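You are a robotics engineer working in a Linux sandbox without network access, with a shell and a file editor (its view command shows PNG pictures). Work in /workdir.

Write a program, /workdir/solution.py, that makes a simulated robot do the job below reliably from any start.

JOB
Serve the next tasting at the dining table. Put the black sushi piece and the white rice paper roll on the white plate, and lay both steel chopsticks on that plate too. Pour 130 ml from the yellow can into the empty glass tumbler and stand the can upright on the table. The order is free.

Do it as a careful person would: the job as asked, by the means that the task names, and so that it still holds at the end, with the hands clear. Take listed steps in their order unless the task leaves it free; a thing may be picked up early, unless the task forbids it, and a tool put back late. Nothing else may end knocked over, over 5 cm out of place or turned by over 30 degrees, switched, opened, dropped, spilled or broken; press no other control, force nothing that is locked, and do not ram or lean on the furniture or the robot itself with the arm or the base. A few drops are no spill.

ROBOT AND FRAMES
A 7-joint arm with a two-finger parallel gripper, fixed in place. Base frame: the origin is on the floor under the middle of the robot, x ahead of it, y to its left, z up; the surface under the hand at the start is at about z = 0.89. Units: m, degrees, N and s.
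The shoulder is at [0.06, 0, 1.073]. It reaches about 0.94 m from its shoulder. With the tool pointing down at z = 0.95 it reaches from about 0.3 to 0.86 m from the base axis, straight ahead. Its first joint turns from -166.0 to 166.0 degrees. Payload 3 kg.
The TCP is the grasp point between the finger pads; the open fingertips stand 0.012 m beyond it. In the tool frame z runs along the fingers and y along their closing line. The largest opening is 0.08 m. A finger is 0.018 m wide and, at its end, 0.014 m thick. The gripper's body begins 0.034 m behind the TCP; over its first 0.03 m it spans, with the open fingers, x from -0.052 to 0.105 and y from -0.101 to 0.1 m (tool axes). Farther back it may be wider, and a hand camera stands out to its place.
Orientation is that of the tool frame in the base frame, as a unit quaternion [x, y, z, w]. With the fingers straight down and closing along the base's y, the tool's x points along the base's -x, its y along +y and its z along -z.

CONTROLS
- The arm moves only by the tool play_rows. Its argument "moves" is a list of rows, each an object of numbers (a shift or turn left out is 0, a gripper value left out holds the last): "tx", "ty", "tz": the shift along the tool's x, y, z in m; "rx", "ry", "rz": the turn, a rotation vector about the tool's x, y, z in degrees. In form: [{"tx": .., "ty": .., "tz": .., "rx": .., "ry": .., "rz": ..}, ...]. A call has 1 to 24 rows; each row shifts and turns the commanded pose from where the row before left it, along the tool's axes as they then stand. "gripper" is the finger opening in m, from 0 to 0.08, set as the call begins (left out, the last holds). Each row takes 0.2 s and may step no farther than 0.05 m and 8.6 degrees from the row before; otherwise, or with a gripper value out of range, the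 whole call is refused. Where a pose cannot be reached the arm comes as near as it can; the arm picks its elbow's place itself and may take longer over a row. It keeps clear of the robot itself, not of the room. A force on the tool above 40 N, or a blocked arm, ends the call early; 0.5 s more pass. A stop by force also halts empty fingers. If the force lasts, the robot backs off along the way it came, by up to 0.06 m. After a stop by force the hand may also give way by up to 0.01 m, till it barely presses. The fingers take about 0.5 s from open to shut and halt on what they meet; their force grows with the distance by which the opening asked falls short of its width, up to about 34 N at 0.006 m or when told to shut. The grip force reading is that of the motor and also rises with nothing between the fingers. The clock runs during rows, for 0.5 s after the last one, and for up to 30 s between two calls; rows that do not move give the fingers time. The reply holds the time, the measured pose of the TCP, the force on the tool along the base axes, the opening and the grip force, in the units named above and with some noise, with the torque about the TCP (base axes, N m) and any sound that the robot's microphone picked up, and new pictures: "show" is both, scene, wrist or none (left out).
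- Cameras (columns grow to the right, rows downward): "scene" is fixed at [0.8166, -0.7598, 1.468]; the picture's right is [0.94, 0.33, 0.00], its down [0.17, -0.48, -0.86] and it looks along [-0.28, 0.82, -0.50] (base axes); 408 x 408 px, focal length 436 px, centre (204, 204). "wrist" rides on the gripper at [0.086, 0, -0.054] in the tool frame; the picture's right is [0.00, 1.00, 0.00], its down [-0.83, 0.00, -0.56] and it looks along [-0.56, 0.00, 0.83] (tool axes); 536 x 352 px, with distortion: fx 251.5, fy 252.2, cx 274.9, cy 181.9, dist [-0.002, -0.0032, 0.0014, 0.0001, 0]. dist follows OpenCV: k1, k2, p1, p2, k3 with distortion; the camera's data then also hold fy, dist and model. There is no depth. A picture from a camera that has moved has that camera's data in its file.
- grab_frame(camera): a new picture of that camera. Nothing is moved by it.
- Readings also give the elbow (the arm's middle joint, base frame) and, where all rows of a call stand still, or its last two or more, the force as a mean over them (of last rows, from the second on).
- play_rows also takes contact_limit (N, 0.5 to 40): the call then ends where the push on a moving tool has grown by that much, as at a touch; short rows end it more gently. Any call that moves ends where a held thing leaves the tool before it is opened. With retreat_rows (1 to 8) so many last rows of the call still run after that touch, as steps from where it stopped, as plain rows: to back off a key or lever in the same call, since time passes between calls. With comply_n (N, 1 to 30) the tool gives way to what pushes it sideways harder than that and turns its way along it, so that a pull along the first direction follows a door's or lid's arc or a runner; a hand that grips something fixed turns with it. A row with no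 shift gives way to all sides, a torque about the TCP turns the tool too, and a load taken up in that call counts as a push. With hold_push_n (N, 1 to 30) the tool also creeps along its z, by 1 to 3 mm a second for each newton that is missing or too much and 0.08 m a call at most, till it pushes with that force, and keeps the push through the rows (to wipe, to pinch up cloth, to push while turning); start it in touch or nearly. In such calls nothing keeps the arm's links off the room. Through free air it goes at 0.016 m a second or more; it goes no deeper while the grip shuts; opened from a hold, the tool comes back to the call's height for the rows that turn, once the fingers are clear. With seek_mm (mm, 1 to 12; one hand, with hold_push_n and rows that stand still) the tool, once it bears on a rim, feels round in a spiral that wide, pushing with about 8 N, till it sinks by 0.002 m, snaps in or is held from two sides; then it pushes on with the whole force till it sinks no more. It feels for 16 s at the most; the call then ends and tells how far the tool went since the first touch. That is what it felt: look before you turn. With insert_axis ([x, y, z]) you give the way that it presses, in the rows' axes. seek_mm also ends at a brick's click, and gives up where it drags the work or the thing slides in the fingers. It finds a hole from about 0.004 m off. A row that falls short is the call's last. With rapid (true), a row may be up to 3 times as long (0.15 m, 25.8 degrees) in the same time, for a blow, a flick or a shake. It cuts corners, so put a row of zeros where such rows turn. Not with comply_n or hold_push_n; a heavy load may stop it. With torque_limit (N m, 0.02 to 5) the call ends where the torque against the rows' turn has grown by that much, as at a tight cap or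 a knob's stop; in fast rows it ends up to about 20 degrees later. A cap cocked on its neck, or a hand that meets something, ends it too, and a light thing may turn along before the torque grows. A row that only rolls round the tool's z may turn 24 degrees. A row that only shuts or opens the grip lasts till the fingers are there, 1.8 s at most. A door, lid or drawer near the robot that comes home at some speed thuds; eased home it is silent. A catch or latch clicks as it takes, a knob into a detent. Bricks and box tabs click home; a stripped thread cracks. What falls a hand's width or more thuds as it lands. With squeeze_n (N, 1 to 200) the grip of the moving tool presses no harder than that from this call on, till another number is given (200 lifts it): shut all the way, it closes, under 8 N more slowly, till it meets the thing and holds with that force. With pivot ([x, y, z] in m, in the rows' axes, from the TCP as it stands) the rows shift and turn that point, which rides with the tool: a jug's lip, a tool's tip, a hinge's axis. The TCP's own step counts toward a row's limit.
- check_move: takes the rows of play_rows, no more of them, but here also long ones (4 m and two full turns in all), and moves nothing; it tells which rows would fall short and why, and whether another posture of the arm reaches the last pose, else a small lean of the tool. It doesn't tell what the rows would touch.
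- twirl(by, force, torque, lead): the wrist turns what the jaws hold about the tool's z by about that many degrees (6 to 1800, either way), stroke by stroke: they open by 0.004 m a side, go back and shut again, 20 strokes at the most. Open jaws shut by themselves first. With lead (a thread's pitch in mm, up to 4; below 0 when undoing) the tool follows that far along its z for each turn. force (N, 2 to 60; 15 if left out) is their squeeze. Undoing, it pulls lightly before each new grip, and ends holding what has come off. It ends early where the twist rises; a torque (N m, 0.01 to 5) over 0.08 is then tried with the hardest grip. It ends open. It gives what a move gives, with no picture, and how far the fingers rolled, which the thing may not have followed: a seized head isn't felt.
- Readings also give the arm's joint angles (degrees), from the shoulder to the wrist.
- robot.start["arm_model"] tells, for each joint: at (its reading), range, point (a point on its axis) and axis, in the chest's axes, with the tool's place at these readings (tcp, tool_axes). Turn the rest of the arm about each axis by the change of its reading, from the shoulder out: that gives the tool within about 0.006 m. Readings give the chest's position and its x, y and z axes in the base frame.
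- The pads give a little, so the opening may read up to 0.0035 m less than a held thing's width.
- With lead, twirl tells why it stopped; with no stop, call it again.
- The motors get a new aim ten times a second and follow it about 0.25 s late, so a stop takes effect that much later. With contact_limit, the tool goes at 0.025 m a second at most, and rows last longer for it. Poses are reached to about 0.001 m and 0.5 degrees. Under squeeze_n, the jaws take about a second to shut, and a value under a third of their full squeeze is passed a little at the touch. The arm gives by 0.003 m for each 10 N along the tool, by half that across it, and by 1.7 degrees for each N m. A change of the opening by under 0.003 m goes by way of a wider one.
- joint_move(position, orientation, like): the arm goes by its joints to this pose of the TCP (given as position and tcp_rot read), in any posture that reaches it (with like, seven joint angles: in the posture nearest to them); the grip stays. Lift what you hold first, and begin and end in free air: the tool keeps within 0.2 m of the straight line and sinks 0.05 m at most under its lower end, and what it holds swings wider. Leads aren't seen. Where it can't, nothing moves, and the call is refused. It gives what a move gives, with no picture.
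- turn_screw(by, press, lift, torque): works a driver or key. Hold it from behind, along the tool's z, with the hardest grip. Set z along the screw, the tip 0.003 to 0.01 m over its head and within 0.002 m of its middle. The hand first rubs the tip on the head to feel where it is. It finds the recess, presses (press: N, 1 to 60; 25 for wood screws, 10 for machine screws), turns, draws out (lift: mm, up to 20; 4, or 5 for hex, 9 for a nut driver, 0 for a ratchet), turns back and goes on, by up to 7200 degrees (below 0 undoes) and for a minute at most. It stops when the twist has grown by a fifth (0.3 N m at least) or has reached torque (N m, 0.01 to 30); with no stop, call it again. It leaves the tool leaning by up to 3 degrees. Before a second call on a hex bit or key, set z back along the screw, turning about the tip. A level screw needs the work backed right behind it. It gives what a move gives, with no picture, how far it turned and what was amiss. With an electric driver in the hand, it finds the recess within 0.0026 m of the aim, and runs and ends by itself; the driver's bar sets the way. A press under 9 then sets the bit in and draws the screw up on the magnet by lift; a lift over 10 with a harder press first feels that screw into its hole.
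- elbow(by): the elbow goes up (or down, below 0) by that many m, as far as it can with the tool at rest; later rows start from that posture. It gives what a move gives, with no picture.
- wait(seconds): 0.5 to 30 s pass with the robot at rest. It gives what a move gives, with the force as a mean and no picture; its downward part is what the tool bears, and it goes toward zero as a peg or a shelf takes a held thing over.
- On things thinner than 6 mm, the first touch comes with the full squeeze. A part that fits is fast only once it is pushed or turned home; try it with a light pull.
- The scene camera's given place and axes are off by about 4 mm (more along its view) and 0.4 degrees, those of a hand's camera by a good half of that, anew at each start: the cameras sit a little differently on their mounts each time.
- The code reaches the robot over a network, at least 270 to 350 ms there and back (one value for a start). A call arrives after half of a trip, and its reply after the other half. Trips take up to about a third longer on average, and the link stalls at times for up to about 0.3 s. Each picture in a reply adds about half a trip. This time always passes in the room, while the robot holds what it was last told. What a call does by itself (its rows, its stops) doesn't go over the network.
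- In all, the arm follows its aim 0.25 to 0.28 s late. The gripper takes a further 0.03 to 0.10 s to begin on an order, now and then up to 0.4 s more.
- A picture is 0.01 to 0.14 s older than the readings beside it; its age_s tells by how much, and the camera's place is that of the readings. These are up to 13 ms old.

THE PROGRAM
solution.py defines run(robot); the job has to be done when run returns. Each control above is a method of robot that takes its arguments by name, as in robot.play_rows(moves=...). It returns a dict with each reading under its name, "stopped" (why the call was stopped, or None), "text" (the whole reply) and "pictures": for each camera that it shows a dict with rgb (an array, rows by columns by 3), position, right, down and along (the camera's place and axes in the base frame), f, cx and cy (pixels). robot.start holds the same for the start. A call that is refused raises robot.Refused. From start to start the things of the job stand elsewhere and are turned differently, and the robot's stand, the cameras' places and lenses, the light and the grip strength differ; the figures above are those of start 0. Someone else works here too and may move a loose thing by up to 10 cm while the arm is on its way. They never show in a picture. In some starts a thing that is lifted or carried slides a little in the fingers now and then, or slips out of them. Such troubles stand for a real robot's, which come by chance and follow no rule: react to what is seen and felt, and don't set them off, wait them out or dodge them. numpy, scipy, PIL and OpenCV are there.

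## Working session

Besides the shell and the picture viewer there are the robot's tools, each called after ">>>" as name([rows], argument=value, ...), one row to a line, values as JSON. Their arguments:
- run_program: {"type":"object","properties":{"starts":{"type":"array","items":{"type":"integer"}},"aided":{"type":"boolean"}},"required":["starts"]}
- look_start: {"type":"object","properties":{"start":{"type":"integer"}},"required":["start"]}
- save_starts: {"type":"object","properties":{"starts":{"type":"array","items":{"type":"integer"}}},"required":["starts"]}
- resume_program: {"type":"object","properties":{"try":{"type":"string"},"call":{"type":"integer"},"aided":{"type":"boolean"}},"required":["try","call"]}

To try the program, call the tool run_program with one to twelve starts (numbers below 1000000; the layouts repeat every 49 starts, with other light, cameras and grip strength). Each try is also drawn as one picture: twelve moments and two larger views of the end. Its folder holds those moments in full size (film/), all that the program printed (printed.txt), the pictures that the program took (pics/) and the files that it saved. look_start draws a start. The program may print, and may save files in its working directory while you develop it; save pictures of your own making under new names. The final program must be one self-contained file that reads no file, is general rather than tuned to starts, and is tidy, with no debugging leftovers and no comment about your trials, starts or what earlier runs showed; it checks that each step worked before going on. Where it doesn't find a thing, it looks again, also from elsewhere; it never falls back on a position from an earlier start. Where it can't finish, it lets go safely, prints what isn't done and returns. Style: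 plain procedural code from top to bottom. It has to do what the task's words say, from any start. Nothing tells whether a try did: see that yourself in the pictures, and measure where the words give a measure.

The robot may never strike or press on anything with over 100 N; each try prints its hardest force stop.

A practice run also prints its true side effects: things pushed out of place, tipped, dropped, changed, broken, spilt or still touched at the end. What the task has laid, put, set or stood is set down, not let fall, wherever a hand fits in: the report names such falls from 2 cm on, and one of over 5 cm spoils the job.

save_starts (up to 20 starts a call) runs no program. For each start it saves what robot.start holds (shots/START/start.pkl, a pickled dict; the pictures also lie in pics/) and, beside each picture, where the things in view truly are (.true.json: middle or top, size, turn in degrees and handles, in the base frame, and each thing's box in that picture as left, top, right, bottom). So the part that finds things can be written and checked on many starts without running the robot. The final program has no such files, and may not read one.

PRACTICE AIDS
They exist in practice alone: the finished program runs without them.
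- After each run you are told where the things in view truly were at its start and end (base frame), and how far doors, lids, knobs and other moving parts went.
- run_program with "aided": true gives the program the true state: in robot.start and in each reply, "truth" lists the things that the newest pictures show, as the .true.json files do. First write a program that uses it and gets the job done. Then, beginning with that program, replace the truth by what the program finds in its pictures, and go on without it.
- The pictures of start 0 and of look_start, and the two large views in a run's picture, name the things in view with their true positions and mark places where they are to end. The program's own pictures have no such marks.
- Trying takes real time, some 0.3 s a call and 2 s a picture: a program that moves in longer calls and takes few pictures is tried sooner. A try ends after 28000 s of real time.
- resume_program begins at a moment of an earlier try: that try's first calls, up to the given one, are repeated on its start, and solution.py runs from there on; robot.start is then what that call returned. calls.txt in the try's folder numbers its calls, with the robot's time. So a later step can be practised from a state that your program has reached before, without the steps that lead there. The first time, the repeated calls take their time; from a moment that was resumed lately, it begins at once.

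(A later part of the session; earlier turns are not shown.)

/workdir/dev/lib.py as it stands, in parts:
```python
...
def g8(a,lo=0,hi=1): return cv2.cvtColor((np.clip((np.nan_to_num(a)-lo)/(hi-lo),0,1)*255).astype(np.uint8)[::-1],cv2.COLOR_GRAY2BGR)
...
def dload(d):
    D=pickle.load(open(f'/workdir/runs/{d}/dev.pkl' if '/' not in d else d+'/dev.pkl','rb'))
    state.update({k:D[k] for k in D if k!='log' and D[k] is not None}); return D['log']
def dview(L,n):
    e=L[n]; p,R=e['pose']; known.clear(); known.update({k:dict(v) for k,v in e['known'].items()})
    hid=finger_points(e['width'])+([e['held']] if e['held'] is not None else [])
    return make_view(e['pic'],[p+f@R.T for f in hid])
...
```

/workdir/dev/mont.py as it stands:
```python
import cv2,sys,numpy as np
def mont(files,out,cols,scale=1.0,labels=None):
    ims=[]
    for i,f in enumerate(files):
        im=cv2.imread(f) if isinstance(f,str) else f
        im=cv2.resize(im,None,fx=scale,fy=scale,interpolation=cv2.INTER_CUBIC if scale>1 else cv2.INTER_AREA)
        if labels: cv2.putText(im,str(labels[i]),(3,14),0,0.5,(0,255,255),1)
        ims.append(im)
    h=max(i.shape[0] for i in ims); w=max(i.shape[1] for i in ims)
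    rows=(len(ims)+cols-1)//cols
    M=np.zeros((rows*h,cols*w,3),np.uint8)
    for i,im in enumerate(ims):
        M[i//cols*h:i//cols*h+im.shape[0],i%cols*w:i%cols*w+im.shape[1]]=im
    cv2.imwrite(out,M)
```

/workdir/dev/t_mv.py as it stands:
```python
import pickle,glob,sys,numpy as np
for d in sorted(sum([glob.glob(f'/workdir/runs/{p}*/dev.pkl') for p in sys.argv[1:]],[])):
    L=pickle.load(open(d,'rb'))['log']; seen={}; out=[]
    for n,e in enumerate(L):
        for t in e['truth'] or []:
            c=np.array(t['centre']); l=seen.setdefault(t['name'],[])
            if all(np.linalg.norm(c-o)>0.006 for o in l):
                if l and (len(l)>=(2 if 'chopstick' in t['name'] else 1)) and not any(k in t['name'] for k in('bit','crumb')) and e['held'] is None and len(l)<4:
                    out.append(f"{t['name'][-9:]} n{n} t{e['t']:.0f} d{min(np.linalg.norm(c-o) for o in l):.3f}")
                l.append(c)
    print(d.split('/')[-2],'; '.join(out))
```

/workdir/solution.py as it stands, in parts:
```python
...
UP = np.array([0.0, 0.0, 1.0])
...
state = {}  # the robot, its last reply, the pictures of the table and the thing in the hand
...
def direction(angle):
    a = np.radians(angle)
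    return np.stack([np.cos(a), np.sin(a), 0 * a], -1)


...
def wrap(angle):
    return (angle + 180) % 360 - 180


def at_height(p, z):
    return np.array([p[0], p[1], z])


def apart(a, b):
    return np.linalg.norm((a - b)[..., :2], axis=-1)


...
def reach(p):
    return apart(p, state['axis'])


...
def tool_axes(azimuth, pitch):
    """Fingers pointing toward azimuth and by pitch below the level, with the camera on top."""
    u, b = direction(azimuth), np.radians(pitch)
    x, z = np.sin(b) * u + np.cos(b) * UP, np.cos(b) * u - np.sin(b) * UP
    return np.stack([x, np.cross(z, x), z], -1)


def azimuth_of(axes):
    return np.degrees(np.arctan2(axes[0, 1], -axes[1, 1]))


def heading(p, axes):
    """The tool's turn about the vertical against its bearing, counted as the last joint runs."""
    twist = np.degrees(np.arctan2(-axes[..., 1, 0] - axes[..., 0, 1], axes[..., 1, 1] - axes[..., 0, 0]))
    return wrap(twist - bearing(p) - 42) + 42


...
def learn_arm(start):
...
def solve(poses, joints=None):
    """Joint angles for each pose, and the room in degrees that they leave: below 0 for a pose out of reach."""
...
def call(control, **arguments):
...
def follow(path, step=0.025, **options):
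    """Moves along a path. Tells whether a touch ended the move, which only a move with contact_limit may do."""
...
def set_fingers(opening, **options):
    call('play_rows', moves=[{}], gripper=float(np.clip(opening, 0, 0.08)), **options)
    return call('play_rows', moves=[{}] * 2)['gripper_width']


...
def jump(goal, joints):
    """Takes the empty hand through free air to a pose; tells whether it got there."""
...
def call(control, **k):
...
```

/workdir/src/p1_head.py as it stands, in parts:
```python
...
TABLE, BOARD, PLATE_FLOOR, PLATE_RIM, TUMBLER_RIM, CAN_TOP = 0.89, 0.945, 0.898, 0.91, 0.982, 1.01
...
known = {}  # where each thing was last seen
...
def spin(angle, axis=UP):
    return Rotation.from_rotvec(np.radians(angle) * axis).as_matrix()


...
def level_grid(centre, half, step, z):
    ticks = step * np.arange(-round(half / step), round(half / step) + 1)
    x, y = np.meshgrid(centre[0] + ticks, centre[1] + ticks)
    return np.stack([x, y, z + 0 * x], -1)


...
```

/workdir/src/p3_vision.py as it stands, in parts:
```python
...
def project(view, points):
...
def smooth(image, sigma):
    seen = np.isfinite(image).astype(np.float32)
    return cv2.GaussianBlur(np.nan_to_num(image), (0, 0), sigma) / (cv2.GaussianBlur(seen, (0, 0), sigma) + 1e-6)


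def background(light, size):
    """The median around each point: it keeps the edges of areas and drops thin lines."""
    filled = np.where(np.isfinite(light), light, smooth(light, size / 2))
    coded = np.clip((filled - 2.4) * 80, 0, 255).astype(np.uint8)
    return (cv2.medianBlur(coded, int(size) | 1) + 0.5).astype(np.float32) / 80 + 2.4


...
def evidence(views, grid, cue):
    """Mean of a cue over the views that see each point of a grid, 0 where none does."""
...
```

>>> run_program(starts=[9,14,5,7,29,19], aided=true)

```text
start 9: the program ran to its end; ended at 2389 s after 590 calls; force stops 0; side effects: none; picture: runs/016_start9/film.png
truly, at the start (base frame, m): steel chopstick middle [0.632, -0.149, 0.893], turned -111.0 degrees; side plate middle [0.462, 0.148, 0.9], turned -41.0 degrees; steel chopstick middle [0.922, -0.196, 0.893], turned -57.0 degrees; sushi piece middle [0.763, 0.149, 0.958]; rice paper roll middle [0.865, 0.274, 0.966]; sparkling water can middle [0.427, 0.58, 0.95], turned 102.0 degrees; tumbler middle [0.165, 0.269, 0.936], turned 160.0 degrees; ring pull middle [0.425, 0.589, 1.012], turned to 16.0 degrees (shut 0.0, open 80.0)
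truly, at the end (base frame, m): steel chopstick middle [0.409, 0.15, 0.913], turned -88.0 degrees; side plate middle [0.466, 0.152, 0.9], turned -45.0 degrees; steel chopstick middle [0.433, 0.15, 0.913], turned -88.0 degrees; sushi piece middle [0.484, 0.203, 0.91]; rice paper roll middle [0.489, 0.127, 0.918]; sparkling water can middle [0.3, 0.293, 0.95], turned -15.0 degrees; tumbler middle [0.165, 0.269, 0.936], turned 160.0 degrees; pickled cabbage bit middle [0.665, 0.212, 0.949], turned -45.0 degrees; pickled cabbage bit middle [0.685, 0.205, 0.948], turned -45.0 degrees; pickled cabbage bit middle [0.618, 0.267, 0.95], turned -45.0 degrees; nut cheese crumb middle [0.73, 0.336, 0.951], turned -45.0 degrees; bamboo serving board middle [0.773, 0.302, 0.917], turned -40.0 degrees; dessert takeaway box left flap middle [0.92, 0.037, 0.98], turned to 88.0 degrees (shut 0.0, open 100.0); courgette lasagne middle [0.703, 0.422, 0.963]; brown paper liner middle [0.724, 0.418, 0.945]; chocolate cookie sandwich middle [0.928, 0.204, 0.965]
truly, parts that move: ring pull turns from 0 (shut) to 80 (open) degrees: 16 at the start, 15.6 to 16 on the way, 15.6 at the end; dessert takeaway box left flap turns from 0 (shut) to 100 (open) degrees: 88 at the start, 88 to 88 on the way, 88 at the end; dessert takeaway box front flap turns from 0 (shut) to 100 (open) degrees: 100 at the start, 100 to 100 on the way, 100 at the end; dessert takeaway box back flap turns from 0 (shut) to 100 (open) degrees: 86 at the start, 86 to 86 on the way, 86 at the end; dessert takeaway box right flap turns from 0 (shut) to 100 (open) degrees: 104 at the start, 104 to 104 on the way, 104 at the end; lasagne takeaway box front flap turns from 0 (shut) to 100 (open) degrees: 84 at the start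, 84 to 84 on the way, 84 at the end; lasagne takeaway box left flap turns from 0 (shut) to 100 (open) degrees: 90 at the start, 90 to 90 on the way, 90 at the end
Trouble: the fingers did not get hold of the chopstick.
Trouble: the fingers did not get hold of the chopstick.
Trouble: the chopstick slipped out of the fingers.
Trouble: the can met something on its way.
Trouble: the can slipped out of the fingers.
Poured 129 ml by weight.

start 14: the program ran to its end; ended at 1775 s after 442 calls; force stops 0; side effects: sauce spoon was pushed out of place; picture: runs/016_start14/film.png
truly, at the start (base frame, m): steel chopstick middle [0.521, 0.125, 0.893], turned -61.0 degrees; side plate middle [0.238, 0.209, 0.9], turned 108.0 degrees; steel chopstick middle [0.572, -0.144, 0.893], turned -73.0 degrees; sushi piece middle [0.657, 0.185, 0.958]; rice paper roll middle [0.759, 0.31, 0.966]; sparkling water can middle [0.548, 0.661, 0.95], turned 24.0 degrees; tumbler middle [0.057, 0.371, 0.936], turned 121.0 degrees; dessert takeaway box front flap middle [0.838, -0.036, 0.982], turned to 100.0 degrees (shut 0.0, open 100.0); dessert takeaway box left flap middle [0.814, 0.072, 0.98], turned to 88.0 degrees (shut 0.0, open 100.0); pickled cabbage bit middle [0.579, 0.241, 0.948], turned -45.0 degrees; pickled cabbage bit middle [0.559, 0.247, 0.949], turned -45.0 degrees
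truly, at the end (base frame, m): steel chopstick middle [0.23, 0.237, 0.913], turned 16.0 degrees; side plate middle [0.242, 0.207, 0.9], turned 104.0 degrees; steel chopstick middle [0.226, 0.263, 0.913], turned 17.0 degrees; sushi piece middle [0.294, 0.201, 0.91]; rice paper roll middle [0.223, 0.178, 0.918]; sparkling water can middle [0.191, 0.402, 0.95], turned 2.0 degrees; tumbler middle [0.057, 0.371, 0.936], turned 121.0 degrees; ring pull middle [0.201, 0.403, 1.012], turned to 15.8 degrees (shut 0.0, open 80.0); teaspoon middle [0.334, 0.467, 0.897], turned 16.0 degrees; pickled cabbage bit middle [0.559, 0.247, 0.949], turned -45.0 degrees; pickled cabbage bit middle [0.579, 0.241, 0.948], turned -45.0 degrees; courgette lasagne middle [0.597, 0.458, 0.963]
truly, parts that move: dessert takeaway box front flap turns from 0 (shut) to 100 (open) degrees: 100 at the start, 100 to 100 on the way, 100 at the end; dessert takeaway box left flap turns from 0 (shut) to 100 (open) degrees: 88 at the start, 88 to 88 on the way, 88 at the end; ring pull turns from 0 (shut) to 80 (open) degrees: 16 at the start, 15.8 to 16 on the way, 15.8 at the end; dessert takeaway box right flap turns from 0 (shut) to 100 (open) degrees: 104 at the start, 104 to 104 on the way, 104 at the end; dessert takeaway box back flap turns from 0 (shut) to 100 (open) degrees: 86 at the start, 86 to 86 on the way, 86 at the end; lasagne takeaway box front flap turns from 0 (shut) to 100 (open) degrees: 84 at the start, 84 to 84 on the way, 84 at the end; lasagne takeaway box left flap turns from 0 (shut) to 100 (open) degrees: 90 at the start, 90 to 90 on the way, 90 at the end
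Trouble: the chopstick slipped out of the fingers.
Poured 130 ml by weight.

start 5: the program ran to its end; ended at 1432 s after 360 calls; force stops 0; side effects: none; picture: runs/016_start5/film.png
truly, at the start (base frame, m): steel chopstick middle [0.523, 0.051, 0.893], turned 22.0 degrees; side plate middle [0.39, 0.197, 0.9], turned -117.0 degrees; steel chopstick middle [0.6, -0.073, 0.893], turned -128.0 degrees; sushi piece middle [0.692, 0.22, 0.958]; rice paper roll middle [0.794, 0.345, 0.966]; sparkling water can middle [0.519, 0.634, 0.95], turned -40.0 degrees; tumbler middle [0.272, 0.392, 0.936], turned -113.0 degrees; pickled cabbage bit middle [0.595, 0.282, 0.949], turned -45.0 degrees; pickled cabbage bit middle [0.547, 0.338, 0.95], turned -45.0 degrees
truly, at the end (base frame, m): steel chopstick middle [0.422, 0.204, 0.913], turned 105.0 degrees; side plate middle [0.39, 0.196, 0.9], turned -118.0 degrees; steel chopstick middle [0.449, 0.208, 0.913], turned -74.0 degrees; sushi piece middle [0.382, 0.142, 0.91]; rice paper roll middle [0.362, 0.215, 0.918]; sparkling water can middle [0.159, 0.477, 0.95], turned 156.0 degrees; tumbler middle [0.272, 0.392, 0.936], turned -113.0 degrees; pickled cabbage bit middle [0.595, 0.282, 0.949], turned -45.0 degrees; pickled cabbage bit middle [0.547, 0.338, 0.95], turned -45.0 degrees; pickled cabbage bit middle [0.614, 0.276, 0.948], turned -45.0 degrees; nut cheese crumb middle [0.659, 0.407, 0.951], turned -45.0 degrees; bamboo serving board middle [0.703, 0.372, 0.917], turned -40.0 degrees; pickled cabbage bit middle [0.765, 0.293, 0.951], turned -45.0 degrees; courgette lasagne middle [0.632, 0.493, 0.963]
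truly, parts that move: ring pull turns from 0 (shut) to 80 (open) degrees: 16 at the start, 15.8 to 16 on the way, 15.8 at the end; dessert takeaway box left flap turns from 0 (shut) to 100 (open) degrees: 88 at the start, 88 to 88 on the way, 88 at the end; dessert takeaway box front flap turns from 0 (shut) to 100 (open) degrees: 100 at the start, 100 to 100 on the way, 100 at the end; dessert takeaway box back flap turns from 0 (shut) to 100 (open) degrees: 86 at the start, 86 to 86 on the way, 86 at the end; dessert takeaway box right flap turns from 0 (shut) to 100 (open) degrees: 104 at the start, 104 to 104 on the way, 104 at the end; lasagne takeaway box front flap turns from 0 (shut) to 100 (open) degrees: 84 at the start, 84 to 84 on the way, 84 at the end; lasagne takeaway box left flap turns from 0 (shut) to 100 (open) degrees: 90 at the start, 90 to 90 on the way, 90 at the end
Poured 129 ml by weight.

start 7: the program ran to its end; ended at 1242 s after 307 calls; force stops 0; side effects: none; picture: runs/016_start7/film.png
truly, at the start (base frame, m): steel chopstick middle [0.54, -0.085, 0.893], turned -178.0 degrees; side plate middle [0.353, 0.139, 0.9], turned 70.0 degrees; steel chopstick middle [0.776, -0.133, 0.893], turned 125.0 degrees; sushi piece middle [0.657, 0.185, 0.958]; rice paper roll middle [0.759, 0.31, 0.966]; sparkling water can middle [0.324, 0.573, 0.95], turned -165.0 degrees; tumbler middle [0.108, 0.288, 0.936], turned 102.0 degrees; pickled cabbage bit middle [0.559, 0.247, 0.949], turned -45.0 degrees; pickled cabbage bit middle [0.512, 0.303, 0.95], turned -45.0 degrees
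truly, at the end (base frame, m): steel chopstick middle [0.321, 0.186, 0.913], turned 40.0 degrees; side plate middle [0.354, 0.139, 0.9], turned 69.0 degrees; steel chopstick middle [0.333, 0.162, 0.913], turned -141.0 degrees; sushi piece middle [0.408, 0.153, 0.91]; rice paper roll middle [0.348, 0.106, 0.918]; sparkling water can middle [0.244, 0.34, 0.95], turned -3.0 degrees; tumbler middle [0.108, 0.288, 0.936], turned 102.0 degrees; pickled cabbage bit middle [0.559, 0.247, 0.949], turned -45.0 degrees; pickled cabbage bit middle [0.579, 0.241, 0.948], turned -45.0 degrees; pickled cabbage bit middle [0.512, 0.303, 0.95], turned -45.0 degrees
truly, parts that move: ring pull turns from 0 (shut) to 80 (open) degrees: 16 at the start, 15.9 to 16 on the way, 16 at the end; dessert takeaway box left flap turns from 0 (shut) to 100 (open) degrees: 88 at the start, 88 to 88 on the way, 88 at the end; dessert takeaway box front flap turns from 0 (shut) to 100 (open) degrees: 100 at the start, 100 to 100 on the way, 100 at the end; dessert takeaway box back flap turns from 0 (shut) to 100 (open) degrees: 86 at the start, 86 to 86 on the way, 86 at the end; dessert takeaway box right flap turns from 0 (shut) to 100 (open) degrees: 104 at the start, 104 to 104 on the way, 104 at the end; lasagne takeaway box front flap turns from 0 (shut) to 100 (open) degrees: 84 at the start, 84 to 84 on the way, 84 at the end; lasagne takeaway box left flap turns from 0 (shut) to 100 (open) degrees: 90 at the start, 90 to 90 on the way, 90 at the end
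Poured 128 ml by weight.

start 29: the program ran to its end; ended at 1157 s after 307 calls; force stops 0; side effects: none; picture: runs/016_start29/film.png
truly, at the start (base frame, m): steel chopstick middle [0.74, 0.006, 0.893], turned -48.0 degrees; side plate middle [0.412, 0.158, 0.9], turned 152.0 degrees; steel chopstick middle [0.754, -0.284, 0.893], turned -177.0 degrees; sushi piece middle [0.727, 0.185, 0.958]; rice paper roll middle [0.829, 0.31, 0.966]; sparkling water can middle [0.357, 0.623, 0.95], turned -121.0 degrees; tumbler middle [0.213, 0.438, 0.936], turned 31.0 degrees; pickled cabbage bit middle [0.582, 0.303, 0.95], turned -45.0 degrees; pickled cabbage bit middle [0.63, 0.247, 0.949], turned -45.0 degrees; teaspoon middle [0.421, 0.463, 0.897], turned 51.0 degrees; ring pull middle [0.352, 0.615, 1.012], turned to 16.0 degrees (shut 0.0, open 80.0); nut cheese crumb middle [0.694, 0.371, 0.951], turned -45.0 degrees; courgette lasagne middle [0.668, 0.457, 0.963]; brown paper liner middle [0.689, 0.453, 0.945]; steel fork middle [0.637, 0.527, 0.955], turned 34.0 degrees
truly, at the end (base frame, m): steel chopstick middle [0.444, 0.167, 0.913], turned -66.0 degrees; side plate middle [0.412, 0.158, 0.9], turned 152.0 degrees; steel chopstick middle [0.466, 0.181, 0.913], turned 114.0 degrees; sushi piece middle [0.412, 0.105, 0.91]; rice paper roll middle [0.38, 0.172, 0.918]; sparkling water can middle [0.087, 0.429, 0.95], turned -176.0 degrees; tumbler middle [0.213, 0.438, 0.936], turned 31.0 degrees; pickled cabbage bit middle [0.582, 0.303, 0.95], turned -45.0 degrees; teaspoon middle [0.421, 0.463, 0.897], turned 51.0 degrees; courgette lasagne middle [0.668, 0.457, 0.963]; bamboo serving board middle [0.738, 0.337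, 0.917], turned -40.0 degrees; brown paper liner middle [0.689, 0.453, 0.945]; steel fork middle [0.637, 0.527, 0.955], turned 34.0 degrees
truly, parts that move: ring pull turns from 0 (shut) to 80 (open) degrees: 16 at the start, 15.9 to 16 on the way, 15.9 at the end; dessert takeaway box left flap turns from 0 (shut) to 100 (open) degrees: 88 at the start, 88 to 88 on the way, 88 at the end; dessert takeaway box front flap turns from 0 (shut) to 100 (open) degrees: 100 at the start, 100 to 100 on the way, 100 at the end; dessert takeaway box right flap turns from 0 (shut) to 100 (open) degrees: 104 at the start, 104 to 104 on the way, 104 at the end; dessert takeaway box back flap turns from 0 (shut) to 100 (open) degrees: 86 at the start, 86 to 86 on the way, 86 at the end; lasagne takeaway box front flap turns from 0 (shut) to 100 (open) degrees: 84 at the start, 84 to 84 on the way, 84 at the end; lasagne takeaway box left flap turns from 0 (shut) to 100 (open) degrees: 90 at the start, 90 to 90 on the way, 90 at the end
Poured 129 ml by weight.

start 19: the program ran to its end; ended at 1119 s after 302 calls; force stops 0; side effects: none; picture: runs/016_start19/film.png
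truly, at the start (base frame, m): steel chopstick middle [0.28, -0.464, 0.893], turned 82.0 degrees; side plate middle [0.331, -0.189, 0.9], turned 86.0 degrees; steel chopstick middle [0.458, -0.607, 0.893], turned -72.0 degrees; sushi piece middle [0.595, -0.434, 0.958]; rice paper roll middle [0.755, -0.418, 0.966]; sparkling water can middle [0.973, -0.082, 0.95], turned -166.0 degrees; tumbler middle [0.432, 0.095, 0.936], turned -27.0 degrees
truly, at the end (base frame, m): steel chopstick middle [0.382, -0.225, 0.913], turned 53.0 degrees; side plate middle [0.331, -0.189, 0.9], turned 86.0 degrees; steel chopstick middle [0.36, -0.207, 0.913], turned -125.0 degrees; sushi piece middle [0.284, -0.217, 0.91]; rice paper roll middle [0.326, -0.154, 0.918]; sparkling water can middle [0.409, 0.199, 0.95], turned 104.0 degrees; tumbler middle [0.432, 0.095, 0.936], turned -27.0 degrees; pickled cabbage bit middle [0.576, -0.248, 0.95], turned -90.0 degrees; pickled cabbage bit middle [0.57, -0.321, 0.949], turned -90.0 degrees; pickled cabbage bit middle [0.579, -0.339, 0.948], turned -90.0 degrees; teaspoon middle [0.575, -0.02, 0.897], turned 6.0 degrees; nut cheese crumb middle [0.703, -0.279, 0.951], turned -90.0 degrees; courgette lasagne middle [0.745, -0.199, 0.963]; brown paper liner middle [0.757, -0.217, 0.945]; steel fork middle [0.773, -0.128, 0.955], turned -11.0 degrees; bamboo serving board middle [0.71, -0.334, 0.917], turned -86.0 degrees
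truly, parts that move: dessert takeaway box left flap turns from 0 (shut) to 100 (open) degrees: 88 at the start, 88 to 88 on the way, 88 at the end; dessert takeaway box front flap turns from 0 (shut) to 100 (open) degrees: 100 at the start, 100 to 100 on the way, 100 at the end; dessert takeaway box back flap turns from 0 (shut) to 100 (open) degrees: 86 at the start, 86 to 86 on the way, 86 at the end; lasagne takeaway box left flap turns from 0 (shut) to 100 (open) degrees: 90 at the start, 90 to 90 on the way, 90 at the end; dessert takeaway box right flap turns from 0 (shut) to 100 (open) degrees: 104 at the start, 104 to 104 on the way, 104 at the end; lasagne takeaway box front flap turns from 0 (shut) to 100 (open) degrees: 84 at the start, 84 to 84 on the way, 84 at the end; ring pull turns from 0 (shut) to 80 (open) degrees: 16 at the start, 15.9 to 16 on the way, 15.9 at the end
Poured 134 ml by weight.
```

```bash
cd /workdir; for s in 9 14; do echo == $s; grep -E "TROUBLE|STOP|pick|_grasps|slide n|carry|SOUND|TOUCH|check_tumbler|tilt_dry|stand_can" runs/016_start$s/log.txt | cut -c1-170 | head -90; done; python dev/t_mv.py 016
```

```text
== 9
  80.2 serving_grasps 753 ([0.636, -0.134, 0.904], 90, -98, 0.0)
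 124.5 TROUBLE in pick the fingers did not get hold of the chopstick [ 0.636  -0.134   0.9023] 0.0301
 169.8 serving_grasps 746 ([0.716, -0.157, 0.904], 90, 77, 0.0)
 211.7 pick chopstick 1 [ 0.7161 -0.1568] yaw 63 sc 0.84 <746> -> None [ 0.7157 -0.1575  0.9208] 0.004 12.2
 233.1 carry <2> -> 0 [0.4074 0.1465 0.9421] 0.004 
 273.1 serving_grasps 67 ([0.898, -0.209, 0.906], 70, 162, 2.05)
 314.1 TROUBLE in pick the fingers did not get hold of the chopstick [ 0.8976 -0.2079  0.9076] 0.0793
 353.0 serving_grasps 105 ([0.874, -0.225, 0.906], 70, 134, 1.34)
 391.8 pick chopstick 2 [ 0.8979 -0.2123] yaw 119 sc 0.76 <105> -> None [ 0.8738 -0.2252  0.9231] 0.0037 11.3
 404.3 STOP play_rows stopped in row 14: the held thing left the tool; the commanded pose is now the measured one
 406.1 TROUBLE in follow the chopstick slipped out of the fingers [ 0.7291 -0.078   0.9254] 0.0001
 428.0 serving_grasps 683 ([0.742, -0.097, 0.904], 90, 134, 0.0)
 468.0 pick chopstick 2 [ 0.7425 -0.0972] yaw 126 sc 0.71 <683> -> None [ 0.7422 -0.0972  0.9203] 0.0039 11.3
 488.7 carry <2> -> 0 [0.4294 0.1483 0.9465] 0.0039 
 528.9 serving_grasps 40 ([0.761, 0.151, 0.962], 90, -92, 0.27)
 556.8 pick sushi [0.7613 0.1508] yaw 100 sc 1.23 <40> -> None [0.7615 0.1509 0.9805] 0.0215 3.1
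 577.4 carry <2> -> 0 [0.4807 0.204  0.948 ] 0.0215 
 614.6 serving_grasps 45 ([0.865, 0.274, 0.97], 72, 196, 0.72)
 637.5 pick roll [0.8647 0.2742] yaw 35 sc 1.28 <45> -> None [0.8644 0.2738 0.9894] 0.0451 4.0
 665.0 carry <2> -> 0 [0.4922 0.1282 0.9556] 0.0451 
 703.2 can_grasps 80 ([0.425, 0.583, 0.988], 45, 82, 0.08)
 723.3 pick can [0.4276 0.5806] yaw 0 sc 0.43 open 276 <80> -> None [0.4249 0.5835 1.0055] 0.0646 24.3
 727.1 TOUCH [0.4259 0.581  1.0072] [-2.2, -0.3, 2.9] 0.0634
 729.9 TOUCH [0.4267 0.5819 1.0093] [0.3, 0.3, 4.4] 0.0626
 733.0 TOUCH [0.4263 0.5817 1.0093] [0.4, 0.7, -1.7] 0.0624
 736.4 TOUCH [0.4262 0.5816 1.0091] [-0.1, 0.3, -0.1] 0.0624
 736.4 TROUBLE in carry the can met something on its way [0.4262 0.5816 1.0091] 0.0624
 736.4    slide n68 -2 [-12.   2.  16.] [-37.  -4.  42.] true tilt 7 0.0624
 742.4 TOUCH [0.4259 0.581  1.0088] [-0.1, 0.0, -1.2] 0.0624
 744.3 TOUCH [0.4259 0.581  1.0088] [0.4, 0.8, -0.9] 0.0624
 750.3 carry <180> -> 0 [0.3848 0.5321 1.0514] 0.0624 
 750.3    slide n69 -4 [-12.   3.  16.] [-38.  -4.  42.] true tilt 7 0.0624
 770.1 stand_can -> None [0.3465 0.5651 1.0997] 0.08 
 785.7 can_grasps 80 ([0.391, 0.542, 0.988], 45, 90, 0.14)
 803.1 pick can [0.3942 0.5401] yaw 0 sc 0.42 open 285 <80> -> None [0.3913 0.5429 1.0058] 0.0648 24.2
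 807.1 TOUCH [0.3795 0.5247 1.0072] [-2.0, -0.7, 3.1] 0.0687
 810.3 TROUBLE in follow the can slipped out of the fingers [0.3786 0.5251 1.0173] 0.0289
 830.8 can_grasps 85 ([0.383, 0.518, 0.988], 45, 105, 0.15)
 848.7 pick can [0.3867 0.5169] yaw 0 sc 0.44 open 300 <85> -> None [0.3841 0.5176 1.0055] 0.0649 24.8
 865.5 carry <19> <19> -> 0 [0.2704 0.2608 1.0072] 0.0649 
 865.5    slide n82 0 [0. 0. 0.] [-23.   1.  28.] true tilt 0 0.0649
 865.5 check_tumbler -> True [0.2704 0.2608 1.0072] 0.0649 
 965.9 tilt_dry {'offset': -45, 'toward': np.float64(173.8534777227608), 'foot': 0.02, 'cost': np.float64( 48 -> None [0.2222 0.2662 1.0342] 0.0648 
 965.9    slide n84 2 [-1.  0. -1.] [-23.   0.  30.] true tilt 45 0.0648
 965.9 check_tumbler -> True [0.2222 0.2662 1.0342] 0.0648 
 977.0    slide n86 8 [-3.  1. -5.] [-17.   0.  34.] true tilt 54 0.0647
 981.8    slide n87 8 [-5.  1. -4.] [-17.   0.  34.] true tilt 44 0.0647
1052.7    slide n88 10 [-9.  1. -1.] [-17.   0.  33.] true tilt 58 0.0647
1058.5    slide n89 10 [-9.  2. -1.] [-15.   0.  34.] true tilt 44 0.0647
1130.8    slide n90 10 [-9.  2. -1.] [-16.   0.  35.] true tilt 58 0.0646
1144.8    slide n91 10 [-9.  1. -1.] [-15.  -0.  35.] true tilt 62 0.0646
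1158.9    slide n92 8 [-3.  1. -5.] [-16.   0.  35.] true tilt 66 0.0646
1165.4    slide n93 10 [-9.  1. -1.] [-16.  -0.  34.] true tilt 42 0.0646
1237.4    slide n94 10 [-10.   2.   0.] [-15.  -0.  34.] true tilt 58 0.0646
1251.8    slide n95 10 [-9.  1. -1.] [-15.   0.  35.] true tilt 62 0.0646
1265.8    slide n96 10 [-6.  0. -4.] [-15.   0.  35.] true tilt 65 0.0646
1271.1    slide n97 10 [-8.  1. -3.] [-14.  -0.  35.] true tilt 43 0.0646
1342.5    slide n98 10 [-9.  1. -1.] [-15.   0.  35.] true tilt 58 0.0646
1356.5    slide n99 10 [-9.  1. -1.] [-15.  -0.  35.] true tilt 62 0.0646
1370.6    slide n100 8 [-2.  2. -6.] [-14.   1.  35.] true tilt 66 0.0646
1376.1    slide n101 10 [-10.   2.  -2.] [-15.  -0.  34.] true tilt 41 0.0646
1448.2    slide n102 10 [-9.  1. -1.] [-15.   0.  35.] true tilt 58 0.0646
1462.0    slide n103 10 [-9.  1. -1.] [-15.   0.  35.] true tilt 62 0.0646
1475.9    slide n104 10 [-6.  0. -4.] [-14.   1.  35.] true tilt 66 0.0646
1481.3    slide n105 14 [-8.  2. -2.] [-14.   1.  36.] true tilt 42 0.0646
1546.8    slide n106 16 [-9.  1. -3.] [-14.   0.  36.] true tilt 44 0.0646
1553.7 tilt_dry {'offset': -45, 'toward': np.float64(173.8534777227608), 'foot': 0.02, 'cost': np.float64( 0 -> None [0.2681 0.2582 1.0104] 0.0646 
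1553.7    slide n107 18 [-7.  1. -4.] [-14.  -0.  35.] true tilt 3 0.0646
1563.2 carry <250> -> 0 [0.3089 0.2962 1.0091] 0.0646 
1563.2    slide n108 18 [-7.  1. -4.] [-14.  -0.  36.] true tilt 2 0.0646
1582.2 stand_can <32> -> None [0.3356 0.3133 1.0999] 0.0794 
1594.1 can_grasps 110 ([0.308, 0.294, 0.988], 45, -30, 0.24)
1612.2 pick can [0.3042 0.2931] yaw 0 sc 0.38 open 171 <110> -> None [0.3082 0.2939 1.0069] 0.0639 22.3
1617.9 carry <15> <15> -> 0 [0.2652 0.2341 1.0078] 0.0639 
1617.9    slide n115 0 [0. 0. 0.] [-24.  -0.  30.] true tilt 0 0.0639
1617.9 check_tumbler -> True [0.2652 0.2341 1.0078] 0.0639 
1688.4 tilt_dry {'offset': -30, 'toward': np.float64(158.8477237662794), 'foot': 0.02, 'cost': np.float64( 48 -> None [0.2189 0.2516 1.0357] 0.0639 
1688.4    slide n117 -2 [0. 0. 0.] [-23.   0.  31.] true tilt 47 0.0639
1688.4 check_tumbler -> True [0.2189 0.2516 1.0357] 0.0639 
1698.2    slide n119 -2 [0. 0. 0.] [-23.   0.  31.] true tilt 60 0.0639
1713.2    slide n120 -4 [0. 0. 0.] [-23.   0.  31.] true tilt 63 0.0639
1728.6    slide n121 10 [-6.  1. -4.] [-14.  -0.  38.] true tilt 53 0.0631
1734.8    slide n122 10 [-8.  1. -3.] [-14.  -0.  38.] true tilt 41 0.0631
1807.7    slide n123 10 [-9.  1. -4.] [-14.  -0.  37.] true tilt 56 0.0631
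1823.0    slide n124 10 [-6.  0. -4.] [-14.  -1.  38.] true tilt 60 0.0631
1837.0    slide n125 10 [-6.  0. -4.] [-14.  -1.  38.] true tilt 64 0.0631
1851.8    slide n126 10 [-6.  0. -4.] [-14.  -0.  38.] true tilt 68 0.0631
1866.8    slide n127 10 [-6.  0. -4.] [-14.  -1.  38.] true tilt 72 0.0631
1881.5    slide n128 10 [-6.  0. -4.] [-14.  -0.  38.] true tilt 76 0.0631
1895.6    slide n129 8 [-6.  0. -5.] [-14.  -1.  38.] true tilt 80 0.0631
== 14
  78.1 serving_grasps 756 ([0.572, -0.144, 0.906], 70, 122, 0.8)
 122.0 pick chopstick 1 [ 0.5723 -0.1437] yaw 107 sc 0.81 <756> -> None [ 0.5725 -0.1438  0.923 ] 0.0016 0.1
 128.6 STOP play_rows stopped in row 1: the held thing left the tool; the commanded pose is now the measured one
 130.5 TROUBLE in follow the chopstick slipped out of the fingers [ 0.5725 -0.1438  0.923 ] 0.0
 151.7 serving_grasps 756 ([0.573, -0.145, 0.906], 70, -58, 0.8)
 193.1 pick chopstick 1 [ 0.5735 -0.1449] yaw 107 sc 0.82 <756> -> None [ 0.573  -0.1442  0.922 ] 0.0036 14.9
 224.8 carry <2> -> 0 [0.2196 0.2631 0.9421] 0.0036 
 266.6 serving_grasps 679 ([0.508, 0.095, 0.906], 70, -73, 1.61)
 309.3 pick chopstick 2 [0.5223 0.1252] yaw 119 sc 0.81 <679> -> None [0.508  0.0945 0.9224] 0.0031 14.0
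 329.0 carry <2> -> 0 [0.2464 0.2457 0.9446] 0.0031 
 372.3 serving_grasps 50 ([0.656, 0.187, 0.962], 80, 73, 0.78)
 394.7 pick sushi [0.6556 0.187 ] yaw 90 sc 1.17 <50> -> None [0.6561 0.1872 0.9799] 0.0201 6.3
 420.2 carry <2> -> 0 [0.2921 0.2036 0.9489] 0.0201 
 460.2 serving_grasps 44 ([0.749, 0.302, 0.97], 65, 191, 2.09)
 484.4 pick roll [0.7585 0.3088] yaw 35 sc 1.25 <44> -> None [0.7494 0.3024 0.9897] 0.0448 5.1
 524.6 carry <2> -> 0 [0.2355 0.1802 0.9748] 0.0448 
 567.7 can_grasps 62 ([0.546, 0.658, 0.988], 45, 180, 3.5)
 587.3 pick can [0.5486 0.6612] yaw 0 sc 0.46 open 204 <62> -> None [0.5456 0.6577 1.0061] 0.0637 24.8
 587.3    slide n54 0 [0. 0. 0.] [-23.  -0.  29.] true tilt 0 0.0637
 606.5 carry <165> -> 0 [0.3799 0.5298 1.0074] 0.0637 
 606.5    slide n55 0 [0. 0. 0.] [-23.  -0.  30.] true tilt 0 0.0637
 624.1 stand_can <107> -> None [0.3317 0.5173 1.0996] 0.0801 
 640.5 can_grasps 82 ([0.387, 0.535, 0.988], 45, -67, 0.31)
 661.2 pick can [0.3832 0.5356] yaw 0 sc 0.42 open 174 <82> -> None [0.3875 0.5351 1.0056] 0.0632 24.5
 675.4 carry <26> <26> -> 1 [0.1662 0.372  1.0078] 0.0632 
 675.4    slide n62 0 [0. 0. 0.] [-23.   0.  30.] true tilt 0 0.0632
 675.4 check_tumbler -> True [0.1662 0.372  1.0078] 0.0632 
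 775.5 tilt_dry {'offset': 0, 'toward': np.float64(180.477467686848), 'foot': 0.02, 'cost': np.float64(0.0 48 -> None [0.1152 0.3716 1.0369] 0.0631 
 775.5    slide n64 4 [-1.  0. -1.] [-21.   0.  32.] true tilt 44 0.0631
 775.5 check_tumbler -> True [0.1152 0.3716 1.0369] 0.0631 
 788.2    slide n66 4 [-1.  0. -1.] [-21.  -1.  31.] true tilt 63 0.0631
 803.2    slide n67 4 [-1.  0. -1.] [-21.   0.  32.] true tilt 67 0.0631
 817.4    slide n68 8 [-4.  0. -3.] [-17.  -0.  35.] true tilt 63 0.0633
 832.4    slide n69 8 [-4.  0. -3.] [-17.  -0.  35.] true tilt 66 0.0633
 846.9    slide n70 8 [-4.  0. -3.] [-17.   0.  34.] true tilt 70 0.0633
 861.2    slide n71 6 [-4.  0. -3.] [-17.  -1.  34.] true tilt 74 0.0632
 875.9    slide n72 10 [-4.  0. -3.] [-18.   0.  35.] true tilt 78 0.0632
 890.0    slide n73 6 [-6. -0. -2.] [-17.   0.  35.] true tilt 82 0.0632
 897.0    slide n74 14 [-6. -0. -3.] [-15.  -0.  36.] true tilt 38 0.0632
 964.0    slide n75 10 [-5. -0. -4.] [-15.   0.  36.] true tilt 46 0.0632
 971.4 tilt_dry {'offset': 0, 'toward': np.float64(180.477467686848), 'foot': 0.02, 'cost': np.float64(0.0 0 -> None [0.1626 0.3723 1.0087] 0.0632 
 971.4    slide n76 14 [-5. -0. -3.] [-15.  -0.  35.] true tilt 6 0.0632
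 980.5 carry <240> -> 0 [0.1959 0.4022 1.0092] 0.0632 
 980.5    slide n77 14 [-5. -0. -3.] [-16.   0.  35.] true tilt 2 0.0632
 999.4 stand_can <107> -> None [0.2322 0.4038 1.0991] 0.08 
1011.0 can_grasps 123 ([0.193, 0.403, 0.988], 45, -60, 0.27)
1030.0 pick can [0.1896 0.4026] yaw 0 sc 0.37 open 180 <123> -> None [0.1926 0.4033 1.0056] 0.0644 20.7
1033.8 carry <26> <26> -> 0 [0.1651 0.3735 1.0083] 0.0644 
1033.8    slide n84 0 [0. 0. 0.] [-24.   1.  30.] true tilt 0 0.0644
1033.8 check_tumbler -> True [0.1651 0.3735 1.0083] 0.0644 
1103.6 tilt_dry {'offset': -15, 'toward': np.float64(180.4412727649614), 'foot': 0.02, 'cost': np.float64( 48 -> None [0.1148 0.3724 1.0364] 0.0644 
1103.6    slide n86 0 [0. 0. 0.] [-23.  -0.  30.] true tilt 48 0.0644
1103.6 check_tumbler -> True [0.1148 0.3724 1.0364] 0.0644 
1120.1    slide n88 -6 [0. 0. 0.] [-24.  -0.  30.] true tilt 76 0.0644
1164.5    slide n89 0 [0. 0. 0.] [-23.   0.  29.] true tilt 78 0.0644
1208.8    slide n90 0 [0. 0. 0.] [-23.   1.  30.] true tilt 79 0.0644
1253.4    slide n91 0 [0. 0. 0.] [-23.   0.  30.] true tilt 81 0.0644
1297.3    slide n92 0 [0. 0. 0.] [-24.  -0.  30.] true tilt 83 0.0644
1342.2    slide n93 0 [0. 0. 0.] [-24.  -0.  30.] true tilt 84 0.0644
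1447.8    slide n94 0 [0. 0. 0.] [-23.  -0.  31.] true tilt 84 0.0644
1553.3    slide n95 2 [-0. -0. -0.] [-22.  -0.  31.] true tilt 84 0.0644
1662.3    slide n96 2 [-0. -0. -0.] [-23.  -0.  32.] true tilt 46 0.0647
1670.4 tilt_dry {'offset': -15, 'toward': np.float64(180.4412727649614), 'foot': 0.02, 'cost': np.float64( 0 -> None [0.1665 0.3738 1.0079] 0.0647 
1670.4    slide n97 2 [-0. -0. -0.] [-22.  -0.  31.] true tilt 1 0.0647
1679.9 carry <239> -> 0 [0.1959 0.403  1.0081] 0.0647 
1679.9    slide n98 4 [-0. -0. -0.] [-22.  -0.  31.] true tilt 0 0.0647
1699.4 stand_can -> None [0.2423 0.4134 1.1001] 0.0794 
016_start14 chopstick n22 t244 d0.017; shi piece n38 t440 d0.034; aper roll n46 t544 d0.051; water can n56 t628 d0.021; teaspoon n56 t628 d0.016; ring pull n56 t628 d0.020
016_start19 chopstick n17 t154 d0.020; shi piece n33 t349 d0.033; aper roll n41 t447 d0.051
016_start29 chopstick n17 t180 d0.019; shi piece n35 t398 d0.034; aper roll n43 t491 d0.051
016_start5 chopstick n17 t162 d0.018; shi piece n33 t349 d0.032; aper roll n41 t455 d0.051
016_start7 chopstick n17 t171 d0.020; shi piece n33 t373 d0.034; aper roll n41 t471 d0.052
016_start9 chopstick n16 t134 d0.085; shi piece n52 t596 d0.034; aper roll n60 t683 d0.033; water can n70 t775 d0.046; ring pull n72 t781 d0.048; water can n76 t819 d0.024; ring pull n78 t826 d0.026
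```

```bash
cd /workdir; cat > dev/t_spoon.py <<'E'
exec(open('/workdir/dev/lib.py').read())
ims=[];lab=[]
for a in sys.argv[1:]:
    L=dload(a); V=[dview(L,n) for n in range(8)]; dview(L,11)
    c=known['board']['at']+spin(known['board']['yaw'])@[0,0,0]
    sp=[t for e in L for t in e['truth'] or [] if t['name']=='teaspoon'][0]; c=np.array(sp['centre'])
    g=level_grid(c,.3,.003,TABLE+.005)
    rgb=np.nanmean([cv2.remap(v['rgb'],project(v,g),None,cv2.INTER_LINEAR,borderValue=(np.nan,)*3) for v in V],0)
    ims.append((np.nan_to_num(rgb)*1.4).clip(0,255).astype(np.uint8)[::-1,:,::-1].copy())
    e=evidence(V,g,lambda light,red,blue:np.minimum(abs(light-background(light,15))/.15,1))
    ims.append(g8(e)); ims.append(g8(smooth(e,1)>.4)); lab+=[a,'','']
print(sp)
mont(ims,'/workdir/dev/m1.png',6,1.3,lab)
E
python dev/t_spoon.py 016_start14 016_start9 016_start5 016_start7 016_start29 016_start19 013_start1 013_start3 013_start4 013_start6 013_start8 013_start32 2>&1 | grep -v Warn
```

```text
{'name': 'teaspoon', 'centre': [0.35, 0.463, 0.897], 'size': [0.14, 0.029, 0.014], 'yaw': 51.0, 'tilt': 0, 'foot_top_z': [0.89, 0.904], 'handles': [[0.338, 0.448, 0.897]]}
```

View /workdir/dev/m1.png

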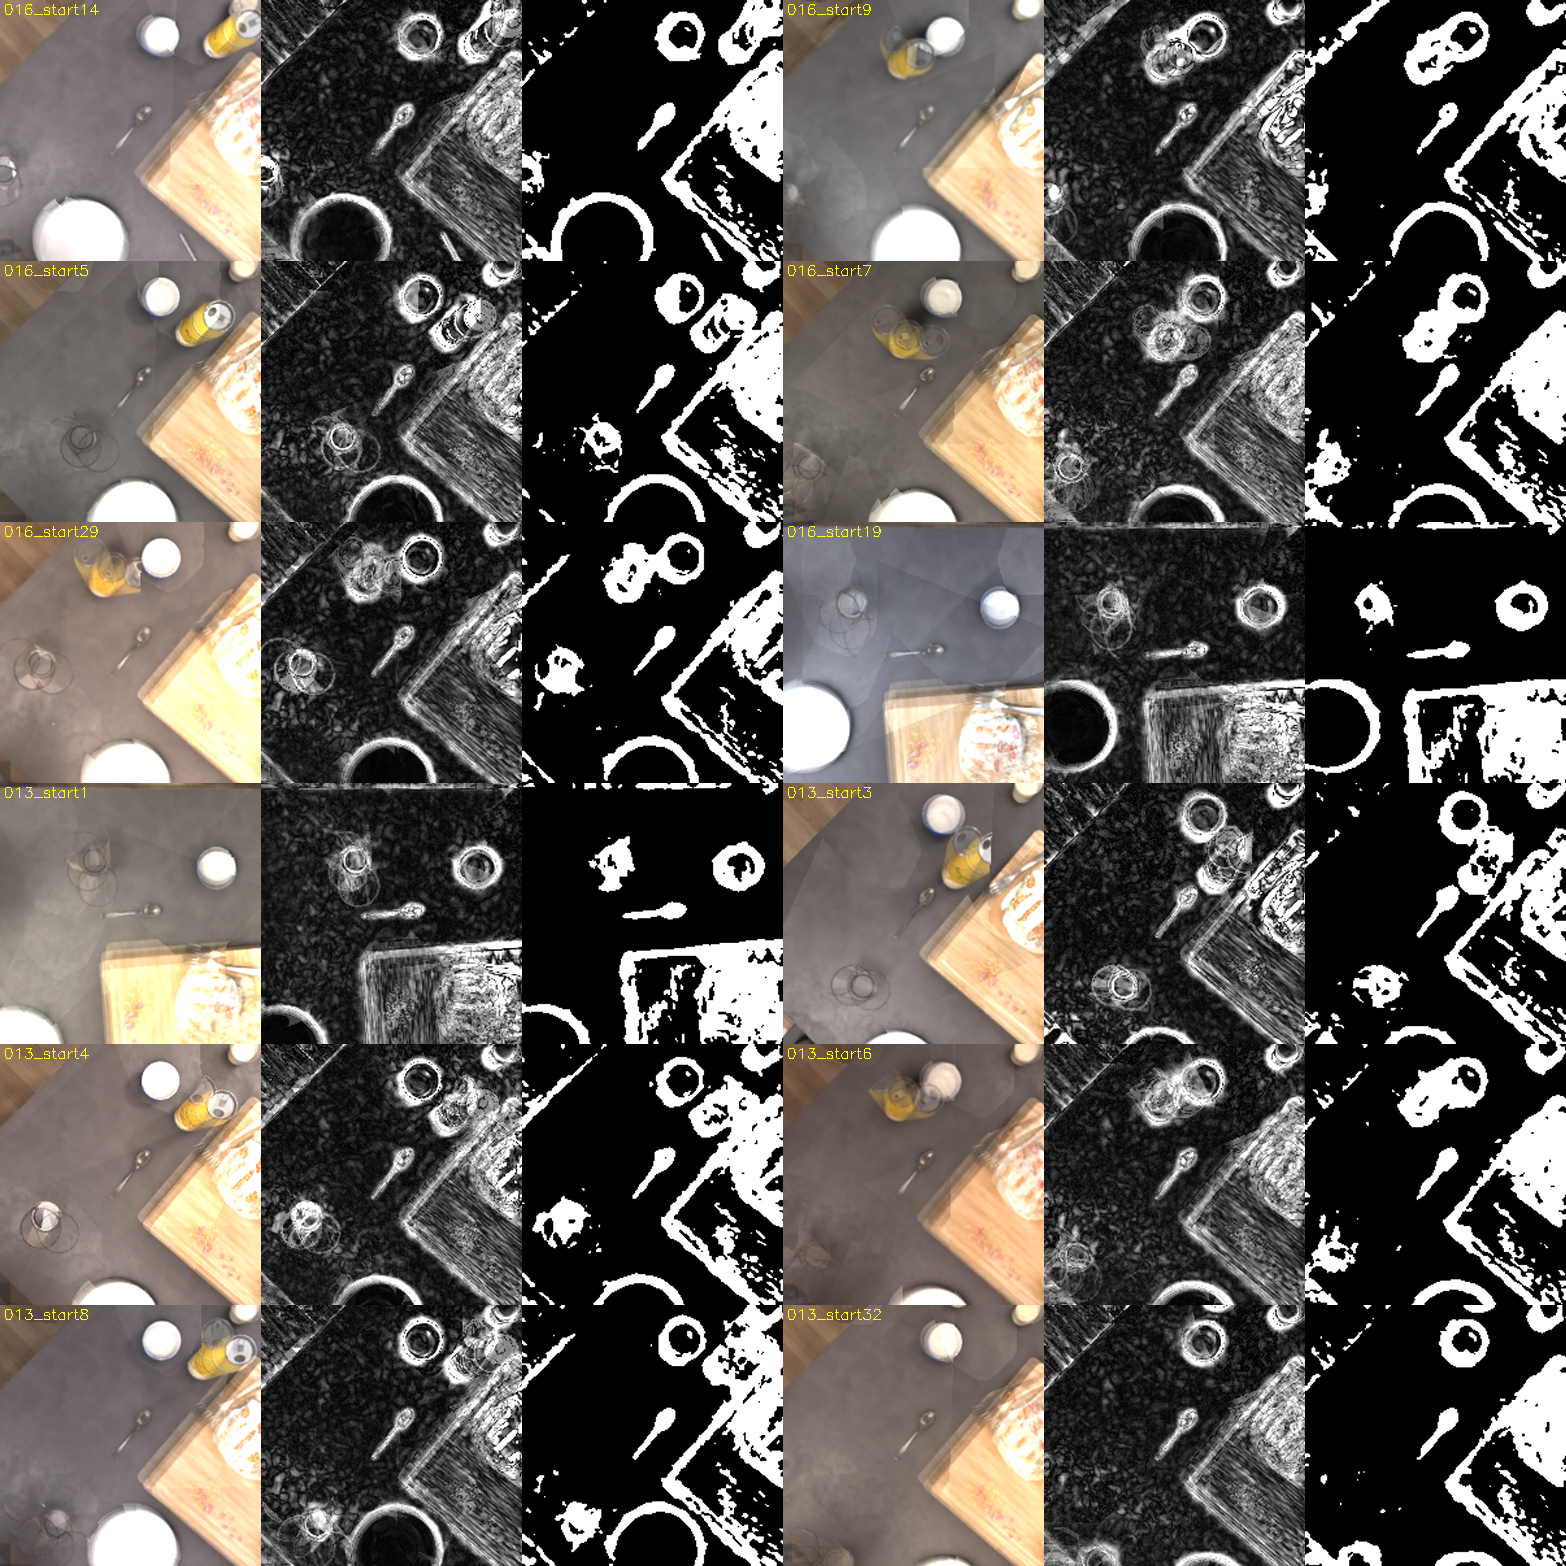

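```bash
cd /workdir; cat > dev/exp_close.py <<'E'

np.set_printoptions(precision=4, suppress=True, linewidth=200)
def run(robot):
    state.update(robot=robot, reply=robot.start, held=None, mount=np.zeros(6), blocked=[], doubted=[], laid=set())
    learn_arm(robot.start)
    rng = np.random.default_rng(int(robot.start['joint angles'][0] * 10) % 1000)
    def sticks(cam='wrist'):
        return [t for t in call('grab_frame', camera=cam)['truth'] if 'chopstick' in t['name']]
    S = min(sticks('scene'), key=lambda t: reach(np.array(t['centre'])))
    home = np.array(S['centre']); res = {}
    c, yaw = home, S['yaw']
    az = min((yaw, yaw + 180), key=lambda a: abs(heading(c, tool_axes(a, 90)) - 42))
    jump((at_height(c, 1.1), tool_axes(az, 90)), solve([(at_height(c, 1.1), tool_axes(az, 90))])[0][0])
    for n in range(100):
        m = 'ABCD'[n % 4]
        axes = tool_axes(az + rng.uniform(-2, 2), 90)
        p = at_height(c + rng.uniform(-0.02, 0.02) * direction(az) + rng.uniform(-0.003, 0.003) * direction(az + 90), 0.9024)
        follow([(p + 0.008 * UP, axes)], gripper=0.03)
        follow([(p, axes)], 0.002)
        if m == 'A': w = set_fingers(0, squeeze_n=12)
        if m == 'B': set_fingers(0.008, squeeze_n=200); w = set_fingers(0.001)
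        if m == 'C': w = set_fingers(0, squeeze_n=6)
        if m == 'D': set_fingers(0.008, squeeze_n=200); w = set_fingers(0, squeeze_n=12)
        f = state['reply']['finger_force']
        r = call('play_rows', moves=[{'tz': -0.005}] * 2 + [{'ty': 0.008}, {'ty': -0.008}] + [{'tz': 0.005}, {'tz': 0.004}])
        w2 = r['gripper_width']
        res.setdefault(m, []).append((w, w2, f))
        set_fingers(0.02, squeeze_n=200)
        c = c + direction(az + 90) * ((p - c) @ direction(az + 90)); az = azimuth_of(axes)
        if w2 < 0.002 or r['stopped'] or n % 20 == 19:
            follow([(at_height(p, 1.0), axes)])
            S = min(sticks() or sticks('scene'), key=lambda t: apart(np.array(t['centre']), c))
            if w2 < 0.002: print(n, m, w, w2, 'moved %.3f' % apart(np.array(S['centre']), c), S['tilt'])
            c, yaw = np.array(S['centre']), S['yaw']
            az = min((yaw, yaw + 180), key=lambda a: abs(wrap(a - az)))
            follow([(at_height(c, 1.0), tool_axes(az, 90))])
    for m, v in res.items():
        v = np.array(v); print(m, 'lost', (v[:, 1] < 0.002).sum(), 'of', len(v), 'w', np.percentile(v[:, 0], [5, 25, 50, 90]), 'f', np.median(v[:, 2]))
E
cat src/p[0-9]*.py dev/exp_close.py > solution.py
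```

```text
(no output)
```

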